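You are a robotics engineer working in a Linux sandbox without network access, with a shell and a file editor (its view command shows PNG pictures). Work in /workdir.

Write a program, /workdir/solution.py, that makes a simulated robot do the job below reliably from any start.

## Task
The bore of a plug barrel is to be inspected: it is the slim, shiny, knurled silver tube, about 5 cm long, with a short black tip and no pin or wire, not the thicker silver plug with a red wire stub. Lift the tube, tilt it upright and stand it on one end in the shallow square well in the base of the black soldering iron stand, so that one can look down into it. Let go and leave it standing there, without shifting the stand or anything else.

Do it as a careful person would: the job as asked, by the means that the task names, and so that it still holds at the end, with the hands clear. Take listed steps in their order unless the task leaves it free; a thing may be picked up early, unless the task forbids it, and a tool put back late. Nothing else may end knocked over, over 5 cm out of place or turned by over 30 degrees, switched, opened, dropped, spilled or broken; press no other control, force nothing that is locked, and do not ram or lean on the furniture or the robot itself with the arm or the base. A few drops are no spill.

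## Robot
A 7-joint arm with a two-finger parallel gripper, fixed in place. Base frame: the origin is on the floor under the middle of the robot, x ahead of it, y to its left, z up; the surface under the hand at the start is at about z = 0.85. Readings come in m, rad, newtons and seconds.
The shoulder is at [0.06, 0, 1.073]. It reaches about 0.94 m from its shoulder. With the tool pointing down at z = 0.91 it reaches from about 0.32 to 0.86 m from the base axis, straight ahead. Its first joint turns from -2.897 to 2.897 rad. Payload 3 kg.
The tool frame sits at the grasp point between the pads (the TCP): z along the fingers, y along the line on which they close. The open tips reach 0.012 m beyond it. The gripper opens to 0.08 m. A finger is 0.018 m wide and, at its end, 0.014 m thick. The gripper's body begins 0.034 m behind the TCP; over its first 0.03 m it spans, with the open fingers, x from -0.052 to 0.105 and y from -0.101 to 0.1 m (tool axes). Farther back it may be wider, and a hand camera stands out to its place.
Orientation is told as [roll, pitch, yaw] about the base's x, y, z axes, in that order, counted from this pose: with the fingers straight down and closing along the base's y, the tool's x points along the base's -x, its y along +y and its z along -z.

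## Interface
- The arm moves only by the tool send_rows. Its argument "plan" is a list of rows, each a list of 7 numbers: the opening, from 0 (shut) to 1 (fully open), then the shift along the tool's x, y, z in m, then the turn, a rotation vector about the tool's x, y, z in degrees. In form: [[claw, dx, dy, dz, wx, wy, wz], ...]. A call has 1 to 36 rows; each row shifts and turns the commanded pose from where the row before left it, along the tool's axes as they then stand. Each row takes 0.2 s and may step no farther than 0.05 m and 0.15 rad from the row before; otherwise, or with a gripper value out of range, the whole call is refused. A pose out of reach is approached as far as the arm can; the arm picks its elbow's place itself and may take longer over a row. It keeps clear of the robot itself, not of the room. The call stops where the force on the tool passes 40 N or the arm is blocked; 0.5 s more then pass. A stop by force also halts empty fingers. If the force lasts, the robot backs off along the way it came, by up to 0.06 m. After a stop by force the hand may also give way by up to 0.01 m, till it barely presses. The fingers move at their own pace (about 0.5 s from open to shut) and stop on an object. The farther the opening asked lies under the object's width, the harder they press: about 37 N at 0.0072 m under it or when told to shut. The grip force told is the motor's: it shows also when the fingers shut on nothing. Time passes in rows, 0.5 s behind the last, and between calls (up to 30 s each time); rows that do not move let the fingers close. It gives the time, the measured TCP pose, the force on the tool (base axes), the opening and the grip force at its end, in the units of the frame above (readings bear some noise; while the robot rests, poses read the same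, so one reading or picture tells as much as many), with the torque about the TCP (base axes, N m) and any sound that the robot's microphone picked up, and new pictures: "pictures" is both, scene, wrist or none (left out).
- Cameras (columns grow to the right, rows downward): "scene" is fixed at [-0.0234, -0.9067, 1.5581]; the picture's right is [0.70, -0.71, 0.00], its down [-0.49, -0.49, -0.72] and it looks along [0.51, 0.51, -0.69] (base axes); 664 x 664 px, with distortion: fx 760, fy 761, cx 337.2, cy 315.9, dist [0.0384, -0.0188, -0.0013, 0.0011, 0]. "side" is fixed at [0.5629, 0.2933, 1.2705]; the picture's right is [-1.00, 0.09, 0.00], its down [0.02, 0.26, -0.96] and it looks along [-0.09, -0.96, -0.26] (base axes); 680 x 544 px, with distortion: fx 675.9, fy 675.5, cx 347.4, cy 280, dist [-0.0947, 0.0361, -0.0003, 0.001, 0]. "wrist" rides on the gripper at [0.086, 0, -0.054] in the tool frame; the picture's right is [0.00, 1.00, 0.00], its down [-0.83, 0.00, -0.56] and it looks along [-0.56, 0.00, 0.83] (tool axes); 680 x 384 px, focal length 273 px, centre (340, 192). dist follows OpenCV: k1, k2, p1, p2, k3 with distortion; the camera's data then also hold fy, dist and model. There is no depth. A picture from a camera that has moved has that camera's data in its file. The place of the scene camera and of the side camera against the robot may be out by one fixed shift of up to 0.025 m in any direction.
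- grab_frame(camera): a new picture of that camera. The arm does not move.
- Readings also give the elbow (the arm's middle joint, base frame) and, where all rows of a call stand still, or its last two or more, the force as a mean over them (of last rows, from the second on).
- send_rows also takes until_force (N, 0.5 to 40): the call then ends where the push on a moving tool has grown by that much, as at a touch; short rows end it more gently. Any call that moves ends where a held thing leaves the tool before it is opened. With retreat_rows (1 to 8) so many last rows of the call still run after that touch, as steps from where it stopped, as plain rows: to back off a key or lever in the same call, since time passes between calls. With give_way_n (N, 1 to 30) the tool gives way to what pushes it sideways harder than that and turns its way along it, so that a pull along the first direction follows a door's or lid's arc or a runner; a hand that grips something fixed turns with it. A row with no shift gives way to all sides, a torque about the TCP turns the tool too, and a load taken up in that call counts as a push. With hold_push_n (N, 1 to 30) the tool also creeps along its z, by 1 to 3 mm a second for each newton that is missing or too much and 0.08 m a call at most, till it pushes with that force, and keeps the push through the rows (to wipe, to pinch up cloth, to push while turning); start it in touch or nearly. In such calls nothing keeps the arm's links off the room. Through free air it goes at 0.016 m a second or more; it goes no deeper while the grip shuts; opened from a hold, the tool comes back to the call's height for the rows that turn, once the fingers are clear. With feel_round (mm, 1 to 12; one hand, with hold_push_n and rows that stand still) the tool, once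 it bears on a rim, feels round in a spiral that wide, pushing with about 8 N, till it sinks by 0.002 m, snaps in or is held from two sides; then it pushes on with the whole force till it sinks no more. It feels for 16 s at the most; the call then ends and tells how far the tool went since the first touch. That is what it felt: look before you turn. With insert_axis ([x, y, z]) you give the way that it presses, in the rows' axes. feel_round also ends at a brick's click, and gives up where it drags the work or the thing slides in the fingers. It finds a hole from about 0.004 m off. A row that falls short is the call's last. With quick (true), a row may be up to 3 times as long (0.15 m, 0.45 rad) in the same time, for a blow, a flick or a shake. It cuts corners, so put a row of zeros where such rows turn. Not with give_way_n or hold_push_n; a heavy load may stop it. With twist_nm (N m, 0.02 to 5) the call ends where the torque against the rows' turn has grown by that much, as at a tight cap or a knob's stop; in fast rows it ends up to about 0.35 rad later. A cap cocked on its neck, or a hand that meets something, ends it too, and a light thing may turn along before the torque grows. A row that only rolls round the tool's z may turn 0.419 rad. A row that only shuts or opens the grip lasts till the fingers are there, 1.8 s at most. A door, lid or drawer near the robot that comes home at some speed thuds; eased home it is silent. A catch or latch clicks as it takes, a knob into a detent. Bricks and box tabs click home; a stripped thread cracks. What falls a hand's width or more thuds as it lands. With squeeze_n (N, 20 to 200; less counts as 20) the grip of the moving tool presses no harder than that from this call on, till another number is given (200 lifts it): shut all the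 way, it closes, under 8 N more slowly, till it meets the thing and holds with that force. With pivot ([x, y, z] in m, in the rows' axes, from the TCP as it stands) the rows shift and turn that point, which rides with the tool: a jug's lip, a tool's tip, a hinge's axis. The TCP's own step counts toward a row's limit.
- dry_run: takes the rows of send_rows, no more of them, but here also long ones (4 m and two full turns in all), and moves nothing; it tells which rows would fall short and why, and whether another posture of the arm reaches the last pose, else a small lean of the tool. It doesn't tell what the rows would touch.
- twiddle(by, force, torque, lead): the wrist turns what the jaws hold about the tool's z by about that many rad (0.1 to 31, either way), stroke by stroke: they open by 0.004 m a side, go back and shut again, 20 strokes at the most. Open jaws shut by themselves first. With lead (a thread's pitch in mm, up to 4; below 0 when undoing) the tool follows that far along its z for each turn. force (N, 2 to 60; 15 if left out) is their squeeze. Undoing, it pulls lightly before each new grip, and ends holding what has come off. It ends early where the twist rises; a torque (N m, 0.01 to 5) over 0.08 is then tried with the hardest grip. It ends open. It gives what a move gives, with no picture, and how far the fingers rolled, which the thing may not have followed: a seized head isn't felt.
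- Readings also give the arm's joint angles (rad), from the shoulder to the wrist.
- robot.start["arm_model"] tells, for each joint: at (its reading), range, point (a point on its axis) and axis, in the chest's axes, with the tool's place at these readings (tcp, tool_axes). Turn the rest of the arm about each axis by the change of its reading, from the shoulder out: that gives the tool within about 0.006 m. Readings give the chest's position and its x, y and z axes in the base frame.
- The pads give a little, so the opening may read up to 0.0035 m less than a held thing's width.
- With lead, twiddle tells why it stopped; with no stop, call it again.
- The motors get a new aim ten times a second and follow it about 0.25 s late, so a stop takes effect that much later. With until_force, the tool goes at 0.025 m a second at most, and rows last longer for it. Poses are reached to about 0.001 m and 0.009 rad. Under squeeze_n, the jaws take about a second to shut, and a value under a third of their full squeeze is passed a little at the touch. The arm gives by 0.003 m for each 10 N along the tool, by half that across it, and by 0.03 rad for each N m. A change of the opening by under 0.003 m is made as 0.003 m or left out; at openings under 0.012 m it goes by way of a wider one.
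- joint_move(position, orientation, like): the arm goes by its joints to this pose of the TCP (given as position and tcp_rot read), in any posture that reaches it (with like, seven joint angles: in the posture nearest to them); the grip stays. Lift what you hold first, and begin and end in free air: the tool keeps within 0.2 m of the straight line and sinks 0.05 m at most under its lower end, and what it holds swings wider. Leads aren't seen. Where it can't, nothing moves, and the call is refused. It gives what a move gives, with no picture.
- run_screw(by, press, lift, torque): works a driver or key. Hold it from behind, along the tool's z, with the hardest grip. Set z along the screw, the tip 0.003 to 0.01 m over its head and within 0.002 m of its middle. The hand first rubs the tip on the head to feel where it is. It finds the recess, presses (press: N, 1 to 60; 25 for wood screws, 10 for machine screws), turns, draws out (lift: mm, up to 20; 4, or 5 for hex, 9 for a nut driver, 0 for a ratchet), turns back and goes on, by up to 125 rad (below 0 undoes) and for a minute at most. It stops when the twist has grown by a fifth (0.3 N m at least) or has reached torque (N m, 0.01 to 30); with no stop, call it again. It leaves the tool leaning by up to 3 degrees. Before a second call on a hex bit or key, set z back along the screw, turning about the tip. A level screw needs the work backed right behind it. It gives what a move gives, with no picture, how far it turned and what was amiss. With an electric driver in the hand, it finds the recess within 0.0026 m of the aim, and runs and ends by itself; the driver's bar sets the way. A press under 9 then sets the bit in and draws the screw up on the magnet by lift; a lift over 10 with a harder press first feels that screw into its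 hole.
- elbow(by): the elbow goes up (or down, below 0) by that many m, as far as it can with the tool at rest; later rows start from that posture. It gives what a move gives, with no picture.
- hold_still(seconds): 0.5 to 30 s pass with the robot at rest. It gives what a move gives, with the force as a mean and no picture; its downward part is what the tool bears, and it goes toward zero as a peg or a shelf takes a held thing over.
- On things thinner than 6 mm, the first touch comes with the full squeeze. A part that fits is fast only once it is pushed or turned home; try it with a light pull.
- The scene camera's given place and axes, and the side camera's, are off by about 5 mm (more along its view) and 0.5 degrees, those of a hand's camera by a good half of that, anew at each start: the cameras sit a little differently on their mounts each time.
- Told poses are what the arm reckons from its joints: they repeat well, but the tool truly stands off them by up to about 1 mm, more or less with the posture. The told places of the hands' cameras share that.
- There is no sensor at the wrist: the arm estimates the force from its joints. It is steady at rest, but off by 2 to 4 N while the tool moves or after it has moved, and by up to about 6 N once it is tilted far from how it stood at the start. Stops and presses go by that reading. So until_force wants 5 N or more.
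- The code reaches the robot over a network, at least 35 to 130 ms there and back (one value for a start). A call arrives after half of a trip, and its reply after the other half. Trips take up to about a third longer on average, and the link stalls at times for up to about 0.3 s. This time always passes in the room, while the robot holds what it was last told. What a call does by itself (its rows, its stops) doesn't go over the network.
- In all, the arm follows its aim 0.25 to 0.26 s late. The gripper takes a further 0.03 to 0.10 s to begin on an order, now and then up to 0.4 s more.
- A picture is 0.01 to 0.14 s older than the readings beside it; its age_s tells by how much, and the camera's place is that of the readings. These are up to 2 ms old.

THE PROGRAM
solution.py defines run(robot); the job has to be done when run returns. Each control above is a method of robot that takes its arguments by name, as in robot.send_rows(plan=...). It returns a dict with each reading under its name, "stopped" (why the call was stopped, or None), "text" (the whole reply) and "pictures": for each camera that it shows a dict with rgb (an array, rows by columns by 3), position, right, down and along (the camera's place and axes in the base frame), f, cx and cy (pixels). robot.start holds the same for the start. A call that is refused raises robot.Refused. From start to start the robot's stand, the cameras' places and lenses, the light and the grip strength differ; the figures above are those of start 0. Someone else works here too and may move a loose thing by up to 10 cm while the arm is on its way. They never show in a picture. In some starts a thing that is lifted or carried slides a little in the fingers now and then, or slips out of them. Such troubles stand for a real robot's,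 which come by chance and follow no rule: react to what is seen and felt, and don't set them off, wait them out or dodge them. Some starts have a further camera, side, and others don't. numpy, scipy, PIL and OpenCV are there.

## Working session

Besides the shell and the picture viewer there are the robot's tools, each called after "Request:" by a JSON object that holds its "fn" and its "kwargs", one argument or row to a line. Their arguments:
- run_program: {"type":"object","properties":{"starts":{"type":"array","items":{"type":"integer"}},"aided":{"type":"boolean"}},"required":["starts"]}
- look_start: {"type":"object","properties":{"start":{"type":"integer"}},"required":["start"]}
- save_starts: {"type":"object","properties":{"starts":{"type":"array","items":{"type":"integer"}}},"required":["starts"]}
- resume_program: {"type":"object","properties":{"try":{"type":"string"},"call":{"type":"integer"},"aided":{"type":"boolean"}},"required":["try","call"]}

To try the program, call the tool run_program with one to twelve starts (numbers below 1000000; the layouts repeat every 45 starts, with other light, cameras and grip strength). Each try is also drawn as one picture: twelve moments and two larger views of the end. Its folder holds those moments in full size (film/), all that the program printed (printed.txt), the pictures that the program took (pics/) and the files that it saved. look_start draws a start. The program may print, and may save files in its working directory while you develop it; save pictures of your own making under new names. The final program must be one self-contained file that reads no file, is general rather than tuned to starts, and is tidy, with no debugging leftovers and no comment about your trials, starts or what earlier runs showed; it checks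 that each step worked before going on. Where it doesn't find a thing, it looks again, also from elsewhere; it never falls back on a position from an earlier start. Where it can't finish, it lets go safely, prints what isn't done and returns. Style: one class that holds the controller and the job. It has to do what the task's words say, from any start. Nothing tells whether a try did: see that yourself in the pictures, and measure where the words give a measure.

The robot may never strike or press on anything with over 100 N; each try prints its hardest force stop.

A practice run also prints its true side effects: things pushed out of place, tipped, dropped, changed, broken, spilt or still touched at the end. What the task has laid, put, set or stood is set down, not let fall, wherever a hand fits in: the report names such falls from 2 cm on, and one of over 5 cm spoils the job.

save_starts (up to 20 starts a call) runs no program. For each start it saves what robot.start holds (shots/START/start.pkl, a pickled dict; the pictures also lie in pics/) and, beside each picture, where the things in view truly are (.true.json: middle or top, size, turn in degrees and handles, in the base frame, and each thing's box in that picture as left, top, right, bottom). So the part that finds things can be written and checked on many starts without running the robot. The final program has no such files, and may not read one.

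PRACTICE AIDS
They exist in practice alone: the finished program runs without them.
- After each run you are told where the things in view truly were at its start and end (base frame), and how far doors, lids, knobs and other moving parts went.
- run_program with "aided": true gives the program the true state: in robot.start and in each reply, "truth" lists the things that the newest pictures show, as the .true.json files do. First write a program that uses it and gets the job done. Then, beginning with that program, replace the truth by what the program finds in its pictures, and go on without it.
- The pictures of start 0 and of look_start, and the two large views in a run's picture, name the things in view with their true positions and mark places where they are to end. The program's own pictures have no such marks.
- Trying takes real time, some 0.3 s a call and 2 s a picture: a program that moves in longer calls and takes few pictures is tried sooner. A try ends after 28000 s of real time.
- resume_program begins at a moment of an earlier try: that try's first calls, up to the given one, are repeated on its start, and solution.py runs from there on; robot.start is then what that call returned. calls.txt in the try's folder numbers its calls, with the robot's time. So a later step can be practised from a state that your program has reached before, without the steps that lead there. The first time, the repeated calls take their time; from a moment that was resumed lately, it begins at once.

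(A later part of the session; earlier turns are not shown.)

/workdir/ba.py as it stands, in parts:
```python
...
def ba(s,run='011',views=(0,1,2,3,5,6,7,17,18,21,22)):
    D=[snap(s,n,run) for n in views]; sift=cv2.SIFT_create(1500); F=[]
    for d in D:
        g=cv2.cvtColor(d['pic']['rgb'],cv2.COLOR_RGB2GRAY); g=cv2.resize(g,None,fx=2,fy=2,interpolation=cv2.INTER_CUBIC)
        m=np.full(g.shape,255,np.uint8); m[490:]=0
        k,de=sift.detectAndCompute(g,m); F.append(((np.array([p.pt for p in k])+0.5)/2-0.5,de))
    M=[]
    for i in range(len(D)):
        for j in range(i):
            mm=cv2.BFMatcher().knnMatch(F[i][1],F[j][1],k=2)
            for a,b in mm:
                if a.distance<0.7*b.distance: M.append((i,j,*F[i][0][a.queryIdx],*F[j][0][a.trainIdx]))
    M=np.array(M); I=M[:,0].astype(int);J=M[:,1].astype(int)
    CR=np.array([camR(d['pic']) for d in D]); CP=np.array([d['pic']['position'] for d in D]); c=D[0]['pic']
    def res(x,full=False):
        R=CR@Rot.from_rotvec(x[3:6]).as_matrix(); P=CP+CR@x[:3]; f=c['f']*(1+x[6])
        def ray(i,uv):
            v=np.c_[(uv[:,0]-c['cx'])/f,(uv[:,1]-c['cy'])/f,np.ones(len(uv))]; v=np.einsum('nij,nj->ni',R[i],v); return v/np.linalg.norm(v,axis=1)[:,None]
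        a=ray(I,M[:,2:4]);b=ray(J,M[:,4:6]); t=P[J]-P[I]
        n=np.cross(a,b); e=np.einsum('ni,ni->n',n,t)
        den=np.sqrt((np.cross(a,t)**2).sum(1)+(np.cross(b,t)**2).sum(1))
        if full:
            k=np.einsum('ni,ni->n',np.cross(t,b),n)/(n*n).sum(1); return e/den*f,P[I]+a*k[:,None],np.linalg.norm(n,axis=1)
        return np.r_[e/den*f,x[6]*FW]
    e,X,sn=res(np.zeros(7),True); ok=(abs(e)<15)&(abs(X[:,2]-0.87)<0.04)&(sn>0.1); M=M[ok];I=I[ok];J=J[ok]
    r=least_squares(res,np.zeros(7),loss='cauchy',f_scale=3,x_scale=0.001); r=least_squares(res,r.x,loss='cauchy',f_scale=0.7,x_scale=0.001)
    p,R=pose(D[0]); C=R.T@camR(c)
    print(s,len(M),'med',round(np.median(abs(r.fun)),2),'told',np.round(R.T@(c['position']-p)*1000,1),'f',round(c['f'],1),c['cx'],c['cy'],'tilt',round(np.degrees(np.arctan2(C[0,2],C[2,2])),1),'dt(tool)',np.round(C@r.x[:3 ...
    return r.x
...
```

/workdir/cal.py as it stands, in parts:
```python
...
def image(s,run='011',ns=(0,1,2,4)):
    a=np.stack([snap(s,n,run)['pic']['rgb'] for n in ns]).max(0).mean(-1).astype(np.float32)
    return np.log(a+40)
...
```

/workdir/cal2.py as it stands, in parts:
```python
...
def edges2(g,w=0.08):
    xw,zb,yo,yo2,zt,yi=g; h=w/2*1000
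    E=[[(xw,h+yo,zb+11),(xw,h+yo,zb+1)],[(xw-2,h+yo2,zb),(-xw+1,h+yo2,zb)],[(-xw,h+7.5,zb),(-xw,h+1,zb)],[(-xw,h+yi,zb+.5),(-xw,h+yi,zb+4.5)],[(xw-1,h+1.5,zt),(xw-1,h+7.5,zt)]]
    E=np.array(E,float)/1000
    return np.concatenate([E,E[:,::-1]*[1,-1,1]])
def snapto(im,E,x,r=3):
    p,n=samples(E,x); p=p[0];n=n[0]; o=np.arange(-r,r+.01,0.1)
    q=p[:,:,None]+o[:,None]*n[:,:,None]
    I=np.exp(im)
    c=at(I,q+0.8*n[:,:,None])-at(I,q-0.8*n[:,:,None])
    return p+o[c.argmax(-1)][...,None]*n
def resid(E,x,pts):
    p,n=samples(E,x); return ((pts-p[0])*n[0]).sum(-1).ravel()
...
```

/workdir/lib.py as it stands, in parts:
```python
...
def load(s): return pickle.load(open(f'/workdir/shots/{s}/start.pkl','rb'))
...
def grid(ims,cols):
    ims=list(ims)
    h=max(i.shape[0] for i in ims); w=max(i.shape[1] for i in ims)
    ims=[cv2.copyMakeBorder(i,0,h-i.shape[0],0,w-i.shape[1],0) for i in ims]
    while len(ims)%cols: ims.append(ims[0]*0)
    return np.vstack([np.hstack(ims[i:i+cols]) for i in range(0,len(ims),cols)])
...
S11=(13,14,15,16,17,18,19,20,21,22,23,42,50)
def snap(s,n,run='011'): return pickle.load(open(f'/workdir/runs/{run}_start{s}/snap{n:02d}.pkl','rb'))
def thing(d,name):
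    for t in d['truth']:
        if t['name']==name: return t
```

View /workdir/v/a.png

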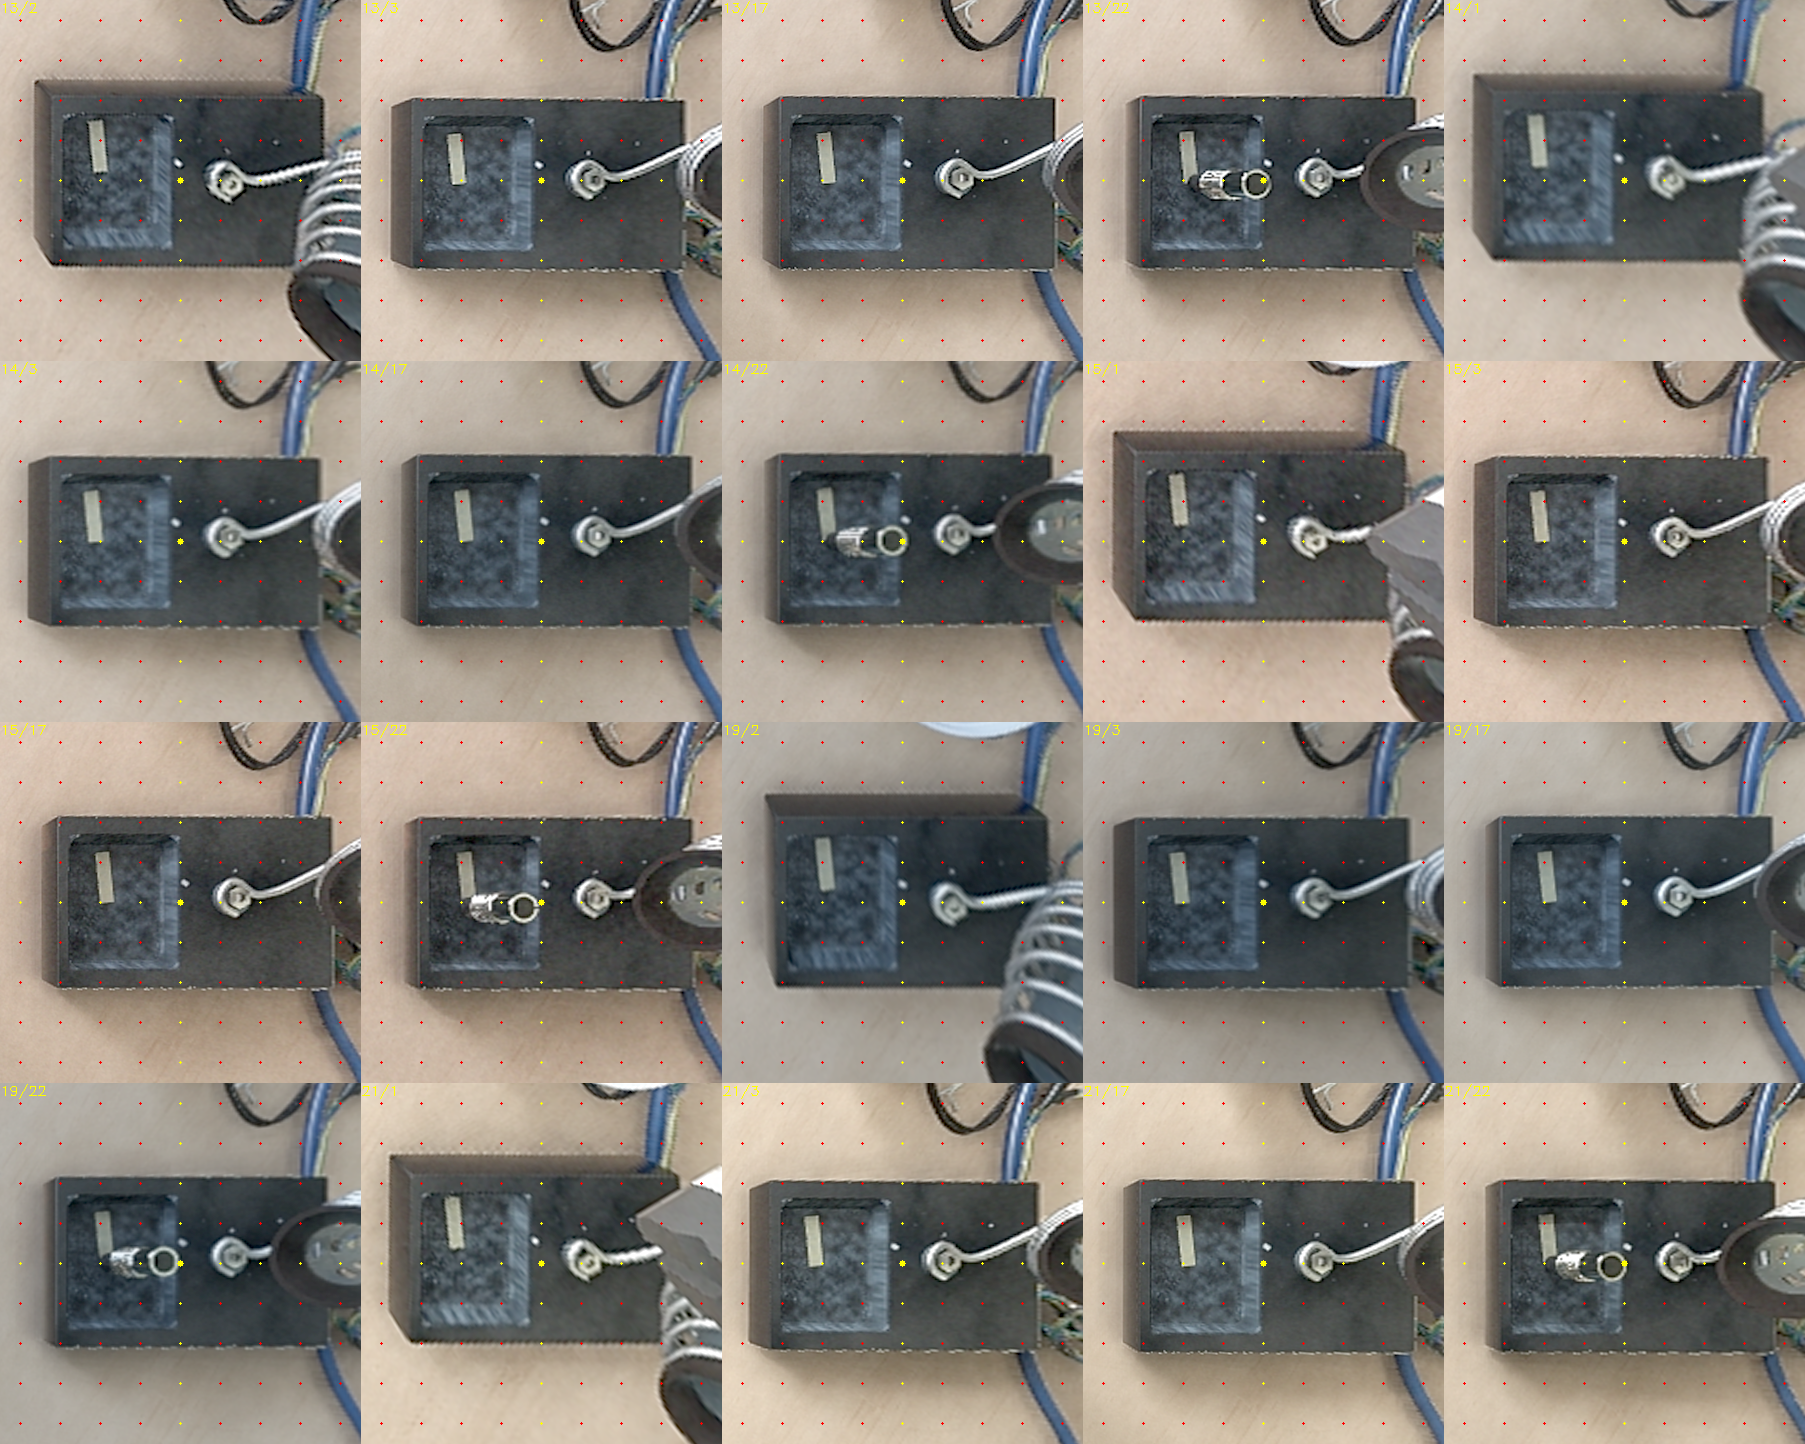

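```bash
cd /workdir && cat > percept.py <<'E'
from types import SimpleNamespace

import cv2
import numpy as np
from scipy.ndimage import map_coordinates
from scipy.spatial.transform import Rotation

MM = 0.001
UP = np.array([0.0, 0.0, 1.0])
BENCH = 0.85
RADIUS = 7 * MM
TILT = np.radians(34.23)
EYE = np.array([0.0862, 0.0, -0.055])
EYE_AXES = np.array([[0, 1, 0], [-np.cos(TILT), 0, -np.sin(TILT)], [-np.sin(TILT), 0, np.cos(TILT)]]).T


def unit(v):
    return v / np.maximum(np.linalg.norm(v, axis=-1, keepdims=True), 1e-9)


def level(heading):
    a = np.radians(heading)
    return np.stack([np.cos(a), np.sin(a), 0 * a], -1)


def block(*spans):
    """A grid of points in m; each span is a value or (from, to, count) in mm."""
    axes = [np.linspace(*s) if isinstance(s, tuple) else np.atleast_1d(s) for s in spans]
    return np.stack(np.meshgrid(*axes), -1).reshape(-1, len(spans)) * MM


def search(score, start, spread, rounds=7, count=500):
    rng = np.random.default_rng(0)
    best, cov = np.array(start, float), np.diag(np.square(spread))
    for _ in range(rounds):
        tries = np.vstack([best, rng.multivariate_normal(best, cov, count)])
        marks = score(tries)
        elite = tries[np.argsort(marks)[-count // 12:]]
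        best, cov = elite[-1], 0.15 * cov + np.cov(elite.T)
    return best, marks.max()


def classify(rgb):
    logs = np.log(rgb.astype(np.float32) + 8)
    tone = np.dstack([logs.mean(-1), logs[..., 1] - logs[..., 0], logs[..., 2] - logs[..., 0]])
    some = tone[::4, ::4].reshape(-1, 3)
    some = some[(some[:, 0] > 4.2) & (some[:, 2] < -0.05)]
    wood = np.median(some, 0)
    for _ in range(3):
        wood = np.median(some[np.linalg.norm(some[:, 1:] - wood[1:], axis=1) < 0.08], 0)
    light = tone[..., 0] - wood[0]
    green, blue = (cv2.GaussianBlur(tone[..., k] - wood[k], (0, 0), 0.8) for k in (1, 2))
    def above(x, edge, soft):
        return 0.5 + 0.5 * np.tanh((x - edge) / soft)
    grey = np.exp(-((green - 0.15) / 0.08) ** 2 - ((blue - 0.2) / 0.14) ** 2)
    return dict(
        shade=np.log(rgb.mean(-1) + 40).astype(np.float32),
        wood=np.exp(-(green / 0.07) ** 2 - ((blue + 0.02) / 0.14) ** 2) * above(light, -1.4, 0.3),
        grey=grey,
        silver=grey * above(cv2.GaussianBlur(light, (0, 0), 1.0), -0.7, 0.3),
        black=above(-light, 0.9, 0.3),
        slate=above(-light, 0.7, 0.3) * above(blue, 0.45, 0.1))


def project(view, points):
    local = (points - view.eye) @ view.axes
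    return view.focal * local[..., :2] / np.maximum(local[..., 2:], MM) + view.middle


def sample(image, pixels):
    return map_coordinates(image, [pixels[..., 1], pixels[..., 0]], order=1)


def contrast(image, pixels, towards, reach):
    step = reach * unit(towards - pixels)
    return np.tanh((sample(image, pixels + step) - sample(image, pixels - step)) / 0.8).mean(-1)


def arc(u, radius, first, last, count):
    a = np.radians(np.linspace(first, last, count))
    return np.stack([0 * a + u, radius * np.sin(a), radius * np.cos(a)], -1) * MM


def edges(*parts):
    """Stacks (points, way to the brighter side) pairs."""
    return np.vstack([p for p, _ in parts]), np.vstack([p + MM * unit(np.asarray(w, float) + 0 * p) for p, w in parts])


def mirrored(points):
    return np.vstack([points, points * [1, -1, 1]])


TUBE_ZONES = (
    ("silver", block((-6, 9, 6), (-4.5, 4.5, 4), 6), 1.5),
    ("grey", block((-20, -10, 4), (-2.5, 2.5, 3), 6), 1.0),
    ("black", block((16, 22, 4), (-2.5, 2.5, 3), 3), 1.5),
    ("wood", block((-20, 20, 9), 10.5, 0), 0.6),
    ("wood", block((-20, 20, 9), -10.5, 0), 0.6),
    ("wood", block((-40, -34, 3), (-2, 2, 2), 0), 0.6),
    ("wood", block((33, 39, 3), (-2, 2, 2), 0), 0.6))


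def tube_frames(view, middles, axes):
    side = unit(np.cross(axes, view.eye - middles))
    return np.stack([axes, side, np.cross(side, axes)], -2)


def tube_parts(view, middles, axes):
    frames = tube_frames(view, middles, axes)
    return np.stack([sample(view.maps[name], project(view, middles[:, None] + points @ frames)).mean(-1)
                     for name, points, _ in TUBE_ZONES], -1)


def tube_likeness(view, middles, axes):
    weights = np.array([w for _, _, w in TUBE_ZONES])
    return np.exp(np.log(tube_parts(view, middles, axes) + 0.03) @ weights / weights.sum())


def lying(x, height=BENCH + RADIUS):
    return np.column_stack([x[:, :2], np.full(len(x), height)]), level(x[:, 2])


def on_plane(view, pixels, height):
    rays = np.column_stack([(pixels - view.middle) / view.focal, np.ones(len(pixels))]) @ view.axes.T
    depth = (height - view.eye[2]) / np.minimum(rays[:, 2], -1e-3)
    return view.eye + depth[:, None] * rays


def spot_tubes(view, keep=6):
    rows, cols = np.nonzero(cv2.blur(view.maps["silver"], (5, 5))[::3, ::3] > 0.5)
    seeds = on_plane(view, 3.0 * np.column_stack([cols, rows]), BENCH + 2 * RADIUS)
    seeds = seeds[np.linalg.norm(seeds - view.eye, axis=1) < 0.45]
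    seeds = np.unique(np.round(seeds[:, :2] / 0.003), axis=0) * 0.003
    tries = np.column_stack([np.repeat(seeds, 24, 0), np.tile(np.arange(0, 360, 15.0), len(seeds))])
    score = lambda x: tube_likeness(view, *lying(x))
    marks = score(tries)
    found = []
    while len(found) < keep and len(tries):
        best = tries[marks.argmax()]
        found.append(search(score, best, [2 * MM, 2 * MM, 7], 4, 200))
        far = np.linalg.norm(tries[:, :2] - best[:2], axis=1) > 0.02
        tries, marks = tries[far], marks[far]
    return sorted(found, key=lambda f: -f[1]), len(seeds)
E
cat > dev.py <<'E'
from lib import *
from percept import *
import percept, time
np.set_printoptions(suppress=True,linewidth=220,sign=' ',precision=2)
def mkview(pic,x):
    R=np.array([pic['right'],pic['down'],pic['along']],float).T; R=Rotation.from_matrix(R).as_matrix()
    return SimpleNamespace(eye=np.array(pic['position'])+R@x[:3],axes=R@Rotation.from_rotvec(x[3:6]).as_matrix(),focal=pic['f'],middle=np.array([pic['cx'],pic['cy']]),maps=classify(pic['rgb']),rgb=pic['rgb'])
E
cat > t.py <<'E'
from dev import *
G,X=pickle.load(open('cal1.pkl','rb'))
for s in S11:
    b=thing(snap(s,5),'knurled plug barrel'); B=np.array(b['centre'])
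    for n in (0,1,2,3,5):
        d=snap(s,n); v=mkview(d['pic'],X[s]); t0=time.time(); F,k=spot_tubes(v); t1=time.time()-t0
        o=f'{s}/{n} {k} {t1:.1f}s px{project(v,B).round()}'
        for x,m in F[:3]:
            e=np.linalg.norm(x[:2]-B[:2])
            o+=f' | {m:.2f}'+(f' TRUE {e*1000:.1f} {(x[2]-b["yaw"]+96+180)%360-180:.0f}' if e<0.01 else f' {(x[:2]-B[:2]).round(2)}')
        print(o)
E
time python3 t.py
```

```text
13/0 65 0.0s px[-93. 158.] | 0.55 [-0.03  0.23] | 0.53 [ 0.08  0.09] | 0.50 [ 0.19  0.2 ]
13/1 557 0.1s px[ 324.  244.] | 0.84 TRUE 5.0 -1 | 0.73 [ 0.    0.03] | 0.68 [ 0.02  0.01]
13/2 540 0.1s px[ 717.  175.] | 0.69 [-0.29 -0.37] | 0.69 [-0.31 -0.36] | 0.64 [-0.06 -0.13]
13/3 927 0.2s px[ 540.  340.] | 0.74 [-0.29 -0.37] | 0.69 [-0.07 -0.13] | 0.60 [-0.22 -0.03]
13/5 3043 0.6s px[ 340.  187.] | 0.80 TRUE 4.5 -0 | 0.75 [ 0.    0.03] | 0.66 [ 0.02  0.01]
14/0 558 0.1s px[ 344.  242.] | 0.87 TRUE 4.2 -1 | 0.76 [ 0.01  0.03] | 0.73 [-0.07 -0.14]
14/1 603 0.1s px[ 741.  163.] | 0.72 [-0.29 -0.37] | 0.68 [-0.06 -0.13] | 0.66 [-0.08 -0.08]
14/2 521 0.1s px[2135. -511.] | 0.45 [-1.03 -0.16] | 0.38 [-0.67 -0.3 ] | 0.37 [-1.02 -0.14]
14/3 1026 0.2s px[ 537.  341.] | 0.75 [-0.29 -0.37] | 0.64 [-0.07 -0.15] | 0.54 [-0.2  0. ]
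14/5 2887 0.5s px[ 338.  193.] | 0.88 TRUE 2.1 -1 | 0.75 [ 0.01  0.03] | 0.71 [-0.06 -0.14]
15/0 594 0.1s px[ 356.  239.] | 0.80 TRUE 3.7 -2 | 0.77 [ 0.    0.03] | 0.71 [ 0.02  0.02]
15/1 471 0.1s px[ 757.  155.] | 0.75 [-0.29 -0.37] | 0.70 [-0.07 -0.14] | 0.64 [-0.08 -0.08]
15/2 83 0.0s px[2198. -551.] | 0.42 [-0.96 -0.26] | 0.32 [-0.97 -0.26] | 0.32 [-0.59 -0.35]
15/3 975 0.2s px[ 535.  340.] | 0.76 [-0.29 -0.37] | 0.67 [-0.06 -0.15] | 0.57 [-0.2  0. ]
15/5 2917 0.5s px[ 340.  192.] | 0.82 TRUE 4.2 -2 | 0.76 [ 0.    0.03] | 0.69 [-0.07 -0.14]
16/0 68 0.0s px[-179.  125.] | 0.60 [-0.03  0.23] | 0.43 [ 0.19  0.67] | 0.40 [ 0.2   0.29]
16/1 537 0.1s px[ 264.  242.] | 0.82 TRUE 5.5 -4 | 0.75 [ 0.    0.02] | 0.74 [-0.07 -0.14]
16/2 777 0.1s px[ 625.  202.] | 0.73 [ 0.01  0.03] | 0.72 TRUE 2.2 -1 | 0.69 [-0.07 -0.13]
16/3 1018 0.2s px[ 535.  338.] | 0.76 [-0.29 -0.36] | 0.70 [-0.07 -0.13] | 0.54 [-0.2  0. ]
16/5 3236 0.6s px[ 339.  190.] | 0.87 TRUE 4.1 -0 | 0.74 [ 0.    0.03] | 0.72 [-0.07 -0.14]
17/0 68 0.0s px[-288.   76.] | 0.55 [ 0.2   0.47] | 0.42 [ 0.23  0.72] | 0.34 [ 0.23  0.73]
17/1 334 0.1s px[ 216.  235.] | 0.75 [ 0.    0.02] | 0.73 [-0.07 -0.13] | 0.73 TRUE 3.7 175
17/2 604 0.1s px[ 574.  213.] | 0.80 TRUE 3.8 2 | 0.76 [ 0.01  0.03] | 0.72 [-0.07 -0.14]
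17/3 1060 0.2s px[ 538.  341.] | 0.73 [-0.3  -0.37] | 0.71 [-0.07 -0.13] | 0.70 [-0.07 -0.15]
17/5 3121 0.6s px[ 339.  192.] | 0.81 TRUE 4.7 -1 | 0.75 [-0.06 -0.13] | 0.75 [ 0.    0.03]
18/0 86 0.0s px[-175.  116.] | 0.57 [-0.02  0.24] | 0.51 [ 0.09  0.12] | 0.38 [ 0.24  0.25]
18/1 392 0.1s px[ 273.  237.] | 0.80 TRUE 4.0 -4 | 0.79 [ 0.    0.02] | 0.72 [ 0.02  0.02]
18/2 589 0.1s px[ 635.  194.] | 0.77 TRUE 2.4 1 | 0.71 [-0.07 -0.14] | 0.65 [ 0.02  0.01]
18/3 961 0.2s px[ 534.  338.] | 0.75 [-0.29 -0.37] | 0.72 [-0.07 -0.13] | 0.52 [-0.2  0. ]
18/5 3071 0.5s px[ 339.  193.] | 0.88 TRUE 1.9 0 | 0.73 [ 0.01  0.03] | 0.68 [ 0.02  0.01]
19/0 23 0.0s px[-216.  117.] | 0.48 [-0.02  0.24] | 0.46 [ 0.21  0.71] | 0.44 [ 0.24  0.28]
19/1 315 0.1s px[ 250.  247.] | 0.84 TRUE 2.2 -5 | 0.74 [ 0.01  0.03] | 0.72 [-0.06 -0.14]
19/2 549 0.1s px[ 622.  212.] | 0.78 [-0.29 -0.37] | 0.76 TRUE 2.7 3 | 0.69 [ 0.01  0.03]
19/3 815 0.2s px[ 539.  347.] | 0.76 [-0.29 -0.37] | 0.68 [-0.06 -0.15] | 0.68 [-0.06 -0.13]
19/5 2823 0.5s px[ 337.  198.] | 0.87 TRUE 3.8 1 | 0.70 [-0.06 -0.13] | 0.68 [ 0.    0.03]
20/0 246 0.1s px[-137.  129.] | 0.55 [-0.03  0.24] | 0.53 [ 0.2   0.47] | 0.51 [ 0.08  0.1 ]
20/1 513 0.1s px[ 290.  237.] | 0.82 TRUE 4.8 -4 | 0.77 [ 0.    0.03] | 0.73 [ 0.02  0.02]
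20/2 670 0.1s px[ 664.  188.] | 0.70 TRUE 3.4 -1 | 0.69 [-0.07 -0.14] | 0.69 [-0.29 -0.36]
20/3 930 0.2s px[ 537.  339.] | 0.74 [-0.29 -0.37] | 0.69 [-0.07 -0.13] | 0.54 [-0.2  0. ]
20/5 2805 0.5s px[ 339.  188.] | 0.89 TRUE 4.1 -1 | 0.74 [ 0.01  0.03] | 0.68 [-0.06 -0.14]
21/0 1345 0.2s px[ 354.  237.] | 0.78 TRUE 6.0 -1 | 0.73 [ 0.    0.03] | 0.67 [-0.08 -0.07]
21/1 558 0.1s px[ 760.  154.] | 0.65 [-0.08 -0.08] | 0.65 [-0.07 -0.13] | 0.64 [-0.07 -0.14]
21/2 1998 0.3s px[2180. -547.] | 0.46 [-1.01 -0.14] | 0.44 [-0.56 -0.1 ] | 0.40 [-0.67 -0.3 ]
21/3 1001 0.2s px[ 539.  339.] | 0.70 [-0.3  -0.36] | 0.69 [-0.07 -0.13] | 0.57 [-0.06 -0.1 ]
21/5 3024 0.5s px[ 345.  189.] | 0.77 TRUE 5.7 -1 | 0.76 [ 0.    0.03] | 0.70 [-0.06 -0.14]
22/0 592 0.1s px[ 353.  251.] | 0.84 TRUE 5.2 -1 | 0.75 [ 0.    0.03] | 0.70 [ 0.02  0.02]
22/1 547 0.1s px[ 758.  170.] | 0.72 [-0.29 -0.36] | 0.65 [-0.07 -0.13] | 0.62 [-0.08 -0.08]
22/2 95 0.0s px[2286. -556.] | 0.44 [-0.94 -0.39] | 0.39 [-0.51 -0.41] | 0.34 [-0.95 -0.39]
22/3 906 0.2s px[ 536.  347.] | 0.78 [-0.3  -0.37] | 0.71 [-0.07 -0.15] | 0.66 [-0.07 -0.13]
22/5 2985 0.5s px[ 339.  198.] | 0.86 TRUE 3.4 -0 | 0.75 [ 0.    0.03] | 0.69 [-0.06 -0.14]
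23/0 80 0.1s px[-89. 151.] | 0.53 [ 0.08  0.1 ] | 0.53 [-0.02  0.23] | 0.50 [ 0.2  0.2]
23/1 543 0.1s px[ 316.  241.] | 0.89 TRUE 2.5 -3 | 0.77 [ 0.01  0.03] | 0.73 [ 0.02  0.02]
23/2 569 0.1s px[ 697.  175.] | 0.69 [-0.29 -0.37] | 0.68 [-0.08 -0.08] | 0.64 [-0.07 -0.15]
23/3 966 0.2s px[ 535.  340.] | 0.78 [-0.29 -0.37] | 0.71 [-0.06 -0.13] | 0.57 [-0.2  0. ]
23/5 3041 0.6s px[ 337.  190.] | 0.92 TRUE 3.4 -1 | 0.74 [ 0.01  0.03] | 0.70 [-0.06 -0.14]
42/0 709 0.1s px[ 345.  236.] | 0.81 TRUE 4.5 1 | 0.73 [-0.02  0.02] | 0.65 [ 0.01  0.03]
42/1 704 0.1s px[ 754.  153.] | 0.75 [ 0.05 -0.47] | 0.66 [ 0.05 -0.14] | 0.64 [ 0.   -0.12]
42/2 85 0.0s px[2264. -586.] | 0.36 [-0.06 -0.75] | 0.32 [-0.26 -0.68] | 0.32 [-0.37 -0.92]
42/3 982 0.2s px[ 541.  344.] | 0.75 [ 0.05 -0.47] | 0.67 [ 0.05 -0.14] | 0.61 [ 0.05 -0.15]
42/5 3005 0.5s px[ 340.  192.] | 0.81 TRUE 4.4 -0 | 0.74 [-0.02  0.02] | 0.70 [ 0.05 -0.14]
50/0 502 0.1s px[ 376.  234.] | 0.79 [-0.02  0.02] | 0.77 [-0.01 -0.  ] | 0.69 [ 0.    0.02]
50/1 568 0.1s px[ 803.  130.] | 0.73 [ 0.05 -0.47] | 0.68 [ 0.05 -0.14] | 0.64 [-0.   -0.12]
50/2 162 0.1s px[2627. -815.] | 0.38 [-0.42 -0.93] | 0.38 [-0.05 -0.66] | 0.35 [-0.07 -0.65]
50/3 1016 0.2s px[ 536.  340.] | 0.76 [ 0.05 -0.47] | 0.68 [ 0.06 -0.15] | 0.65 [ 0.04 -0.14]
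50/5 3364 0.6s px[ 337.  191.] | 0.84 TRUE 5.7 -1 | 0.73 [-0.02  0.02] | 0.72 [ 0.05 -0.14]
real	0m14.857s
user	0m15.441s
sys	0m0.931s
```

```bash
cd /workdir && cat > t.py <<'E'
from dev import *
G,X=pickle.load(open('cal1.pkl','rb'))
ims=[]
for s in (13,15,19,22):
  row=[]
  for n in (1,5,6,7,12,13):
    d=snap(s,n); v=mkview(d['pic'],X[s]); b=thing(d,'knurled plug barrel')
    if b is None: row.append(np.zeros((301,181,3),np.uint8)); continue
    B=np.array(b['centre']); h=b['yaw']-96 if n<12 else np.degrees(np.arctan2(*v.axes[[1,0],2]))
    Fr=tube_frames(v,B[None],level(np.array([h])))[0]
    U,S=np.meshgrid(np.arange(-35,35.1,.2),np.arange(-14,14.1,.2),indexing='ij')
    P=B+np.stack([U,S,0*U],-1)*MM@Fr; uv=project(v,P).astype(np.float32)
    im=cv2.remap(np.ascontiguousarray(v.rgb[:,:,::-1]),uv[...,0],uv[...,1],cv2.INTER_CUBIC)
    for i in range(-3,4): cv2.line(im,(0,175+50*i),(8,175+50*i),(0,0,255)); cv2.circle(im,(70,175+50*i),1,(0,0,255),-1)
    ang=np.degrees(np.arccos(unit(B-v.eye)@Fr[0])); cv2.putText(im,f'{s}/{n} {ang:.0f}',(0,12),0,0.45,(0,255,255))
    row.append(im)
  ims+=row
cv2.imwrite('v/a.png',grid([cv2.resize(i,(141,351)) for i in ims],12))
E
time python3 t.py
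```

```text
real	0m1.023s
user	0m1.105s
sys	0m0.087s
```

View /workdir/v/a.png

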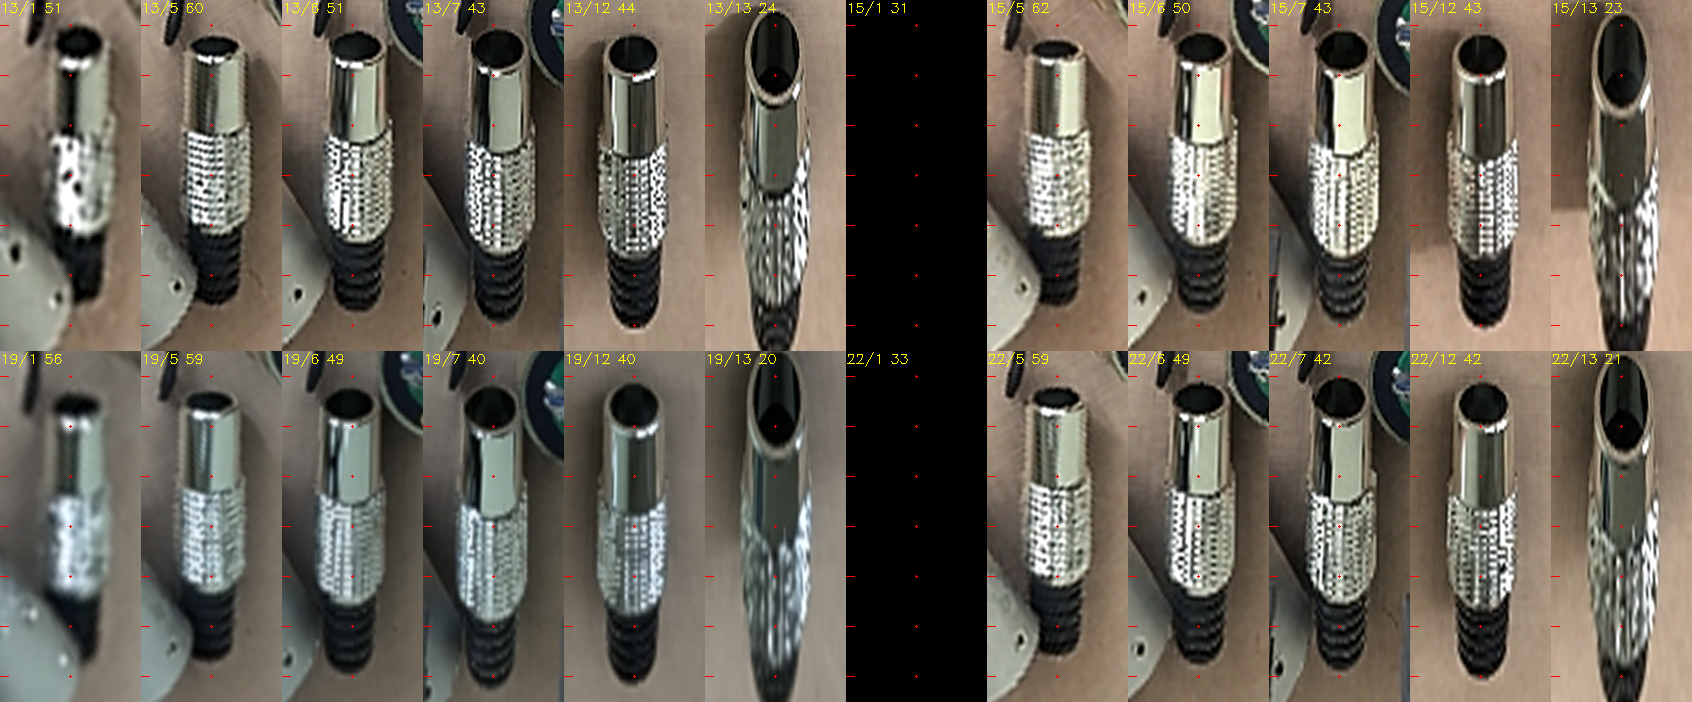

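```bash
cd /workdir && cat > fitdim.py <<'E'
from dev import *
from scipy.optimize import least_squares
G,X=pickle.load(open('cal1.pkl','rb'))
def model(g):
    um,rb,rk,uk,rk2,rt,ut,rt2=g
    bore=arc(um,rb,0,337.5,16)
    return edges((bore,bore*[0,1,1]),
      (block((-9,3,5),rk,0),[0,-1,0]),(block((-9,3,5),-rk,0),[0,1,0]),
      (arc(uk,rk2,-60,60,9),[-1,0,0]),
      (block((14,22,4),rt,0),[0,1,0]),(block((14,22,4),-rt,0),[0,-1,0]),
      (arc(ut,rt2,-60,60,7),arc(ut,rt2,-60,60,7)*[0,1,0.5]+[0.003,0,0]))
def px(v,g,x):
    m,a=lying(x[None]); Fr=tube_frames(v,m,a)[0]; P,Q=model(g)
    p=project(v,m+P@Fr); return p,unit(project(v,m+Q@Fr)-p)
def moved(v,c):
    w=SimpleNamespace(**vars(v)); w.eye=v.eye+v.axes@c*MM; return w
g=np.array([-24.5,5.1,6.8,7,6.5,4.7,24,4.5]); sets=[]
for s in S11:
    for ns in ((5,6,7),(12,13)):
        V=[mkview(snap(s,n)['pic'],X[s]) for n in ns]; b=thing(snap(s,ns[-1]),'knurled plug barrel')
        h=b['yaw']-96 if ns[0]==5 else np.degrees(np.arctan2(*V[0].axes[[1,0],2]))
        def sc(x,v):
            m,a=lying(x); Fr=tube_frames(v,m,a); P,Q=model(g)
            return contrast(v.maps['shade'],project(v,m[:,None]+P@Fr),project(v,m[:,None]+Q@Fr),1.5)
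        x,m=search(lambda x:sum(sc(x,v) for v in V),[*b['centre'][:2],h],[1*MM,1*MM,2])
        sets.append([s,V,x,np.array(b['centre'][:2]),h])
c=np.zeros(3)
for it in range(3):
    pts=[]
    for s,V,x,B,h in sets:
        L=[]
        for v in V:
            p,n=px(moved(v,c),g,x); o=np.arange(-3,3.01,.1) if it==0 else np.arange(-2,2.01,.1); q=p[:,None]+o[:,None]*n[:,None]; I=cv2.GaussianBlur(v.maps['shade'],(0,0),0.7)
            L.append(p+o[(sample(I,q+n[:,None])-sample(I,q-n[:,None])).argmax(1)][:,None]*n)
        pts.append(L)
    def f(z):
        out=[]
        for (s,V,x0,B,h),L,x in zip(sets,pts,z[11:].reshape(-1,3)):
            x=x*[MM,MM,1]
            for v,q in zip(V,L):
                p,n=px(moved(v,z[8:11]),z[:8],x); out.append(((q-p)*n).sum(1))
            out.append((x[:2]-B)/MM*1.0)
        return np.concatenate(out+[[(z[0]+z[6])*20]])
    r=least_squares(f,np.r_[g,c,np.concatenate([k[2]/[MM,MM,1] for k in sets])],loss='soft_l1',f_scale=0.5,max_nfev=15)
    g=r.x[:8];c=r.x[8:11]
    for k,x in zip(sets,r.x[11:].reshape(-1,3)): k[2]=x*[MM,MM,1]
    print(g,c,np.median(abs(r.fun)))
for s,V,x,B,h in sets:
    e=(x[:2]-B)/MM; a=level(h)[:2]; print(s,len(V),'u %.1f v %.1f h %.1f'%(e@a,a[0]*e[1]-a[1]*e[0],x[2]-h))
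pickle.dump({(s,len(V)):x for s,V,x,B,h in sets},open('poses.pkl','wb'))
E
time python3 fitdim.py
```

```text
[-23.78   4.67   6.55   8.98   6.56   4.83  23.78   4.65] [ 0.09  0.6   1.45] 0.5411701107683476
[-23.73   4.69   6.59   8.89   6.69   4.86  23.72   4.76] [ 0.05  0.64  1.22] 0.5489956637431126
[-23.75   4.69   6.58   8.79   6.75   4.86  23.75   4.76] [ 0.07  0.65  1.22] 0.5539106377187855
13 3 u -1.1 v -1.0 h -0.3
13 2 u 0.1 v 0.5 h 0.3
14 3 u -0.6 v 0.2 h -0.4
14 2 u -0.9 v -0.6 h 0.2
15 3 u -0.8 v -0.4 h 0.3
15 2 u 0.4 v -0.3 h -0.2
16 3 u -0.7 v 0.1 h -0.1
16 2 u -1.2 v 1.1 h 0.4
17 3 u -2.0 v -0.4 h -0.2
17 2 u -0.6 v 0.8 h 0.8
18 3 u 0.2 v 0.8 h -0.2
18 2 u -2.2 v 0.2 h -0.6
19 3 u 0.4 v 0.4 h -0.0
19 2 u -0.1 v 0.4 h 0.6
20 3 u -0.6 v 0.2 h 0.1
20 2 u -0.3 v -0.5 h 1.8
21 3 u -2.4 v -1.3 h -0.0
21 2 u -0.9 v 0.5 h 1.9
22 3 u -1.3 v -0.2 h -0.2
22 2 u -0.2 v -0.2 h 0.4
23 3 u 0.1 v 1.3 h -0.3
23 2 u -0.5 v -0.4 h 0.2
42 3 u -0.5 v -0.6 h 0.1
42 2 u -0.1 v 0.6 h 0.2
50 3 u -1.9 v 0.1 h 0.0
50 2 u 0.8 v -0.8 h 1.2
real	0m43.532s
user	0m45.085s
sys	0m0.421s
```

```bash
cd /workdir && cat > cal3.py <<'E'
from cal2 import *
np.set_printoptions(suppress=True,linewidth=220,sign=' ',precision=2)
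G,X=pickle.load(open('cal1.pkl','rb'))
sets={s:[(image(s),0.08),(image(s,ns=(6,7)),snap(s,7)['last']['gripper_width']),(image(s,ns=(12,13)),snap(s,12)['last']['gripper_width'])] for s in S11}
print([(k[1][1],k[2][1]) for k in sets.values()],[snap(s,0)['last']['gripper_width'] for s in S11])
for it,r in enumerate((4,3,2,2)):
    pts={s:[snapto(im,edges2(G,w),X[s],r) for im,w in sets[s]] for s in sets}
    def f(v):
        G=v[:6]; x=v[6:].reshape(-1,6)/1000
        return np.concatenate([resid(edges2(G,w),x[i],q) for i,s in enumerate(sets) for (im,w),q in zip(sets[s],pts[s])]+[(x/[.003,.003,.006,.005,.005,.005]).ravel()*0.5,[(G[4]-10.7)*20]])
    r=least_squares(f,np.r_[G,np.concatenate([X[s]*1000 for s in sets])],loss='soft_l1',f_scale=0.4)
    G=r.x[:6]
    for i,s in enumerate(sets): X[s]=r.x[6:].reshape(-1,6)[i]/1000
    print(np.round(G,2),np.median(np.abs(r.fun)))
X1=pickle.load(open('cal1.pkl','rb'))[1]
for s in sets: print(s,X[s][:3]*1000,np.degrees(X[s][3:]),(X[s]-X1[s])[:3]*1000,[np.abs(resid(edges2(G,w),X[s],q)).mean().round(2) for (im,w),q in zip(sets[s],pts[s])])
print(np.mean([X[s] for s in sets],0)*1000)
pickle.dump((G,X),open('cal2.pkl','wb'))
E
time python3 cal3.py
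```

```text
[(0.0179, 0.0257), (0.0174, 0.0259), (0.017, 0.026), (0.0179, 0.026), (0.017, 0.026), (0.0181, 0.0256), (0.0171, 0.026), (0.0179, 0.0261), (0.018, 0.026), (0.0175, 0.0259), (0.0177, 0.0256), (0.0173, 0.0262), (0.018, 0.026)] [0.08, 0.08, 0.08, 0.08, 0.08, 0.08, 0.08, 0.08, 0.08, 0.0801, 0.08, 0.0799, 0.0801]
[ 8.56 -5.4   9.4   8.13 10.7   0.01] 0.20067000632510373
[ 8.57 -5.41  9.39  8.11 10.7   0.  ] 0.20138972763737684
[ 8.57 -5.42  9.4   8.1  10.7   0.  ] 0.19956656751539836
[ 8.57 -5.42  9.4   8.1  10.7   0.  ] 0.20026453604939054
13 [-0.19  0.71  7.81] [-0.34  0.21  0.23] [-0.12  0.15  2.3 ] [np.float64(0.28), np.float64(0.23), np.float64(0.2)]
14 [ 1.59 -1.74 -0.36] [-0.24  0.04 -0.19] [-0.33 -0.15  2.51] [np.float64(0.18), np.float64(0.32), np.float64(0.22)]
15 [ 1.03 -1.57 -1.1 ] [-0.18 -0.24 -0.36] [ 0.15  0.23  2.52] [np.float64(0.19), np.float64(0.31), np.float64(0.22)]
16 [ 0.06 -0.9  -1.9 ] [-0.13  0.08  0.36] [ 0.02  0.42  2.43] [np.float64(0.23), np.float64(0.28), np.float64(0.17)]
17 [ 0.2  -1.29  2.1 ] [-0.28  0.1   0.12] [-0.07  0.19  2.56] [np.float64(0.23), np.float64(0.31), np.float64(0.24)]
18 [-0.98 -1.98 -2.58] [-0.78  0.15  0.07] [-0.06 -0.78  2.94] [np.float64(0.17), np.float64(0.34), np.float64(0.31)]
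19 [ 1.79 -4.45  9.05] [-0.16 -0.14  0.09] [ 0.15  0.42  2.2 ] [np.float64(0.24), np.float64(0.26), np.float64(0.13)]
20 [ 0.13  0.91 -0.69] [-0.55 -0.07 -0.05] [ 0.06 -0.02  2.6 ] [np.float64(0.19), np.float64(0.28), np.float64(0.22)]
21 [-3.26  2.35 -3.07] [-0.03 -0.15 -0.18] [-0.08  0.24  2.51] [np.float64(0.19), np.float64(0.41), np.float64(0.22)]
22 [ 0.87 -3.12  0.02] [-0.07 -0.13 -0.21] [-0.01  0.41  2.4 ] [np.float64(0.26), np.float64(0.26), np.float64(0.19)]
23 [ 1.    1.48 -0.72] [-0.04 -0.05  0.03] [-0.04  0.3   2.51] [np.float64(0.2), np.float64(0.29), np.float64(0.29)]
42 [-0.89  0.38  6.89] [ 0.01  0.02  0.04] [-0.08  0.29  2.25] [np.float64(0.24), np.float64(0.26), np.float64(0.25)]
50 [ 2.19  1.46  1.41] [-0.2  -0.08  0.1 ] [ 0.07  0.17  2.44] [np.float64(0.24), np.float64(0.22), np.float64(0.2)]
[ 0.27 -0.6   1.3  -4.02 -0.32  0.07]
real	0m7.062s
user	0m10.400s
sys	0m0.080s
```

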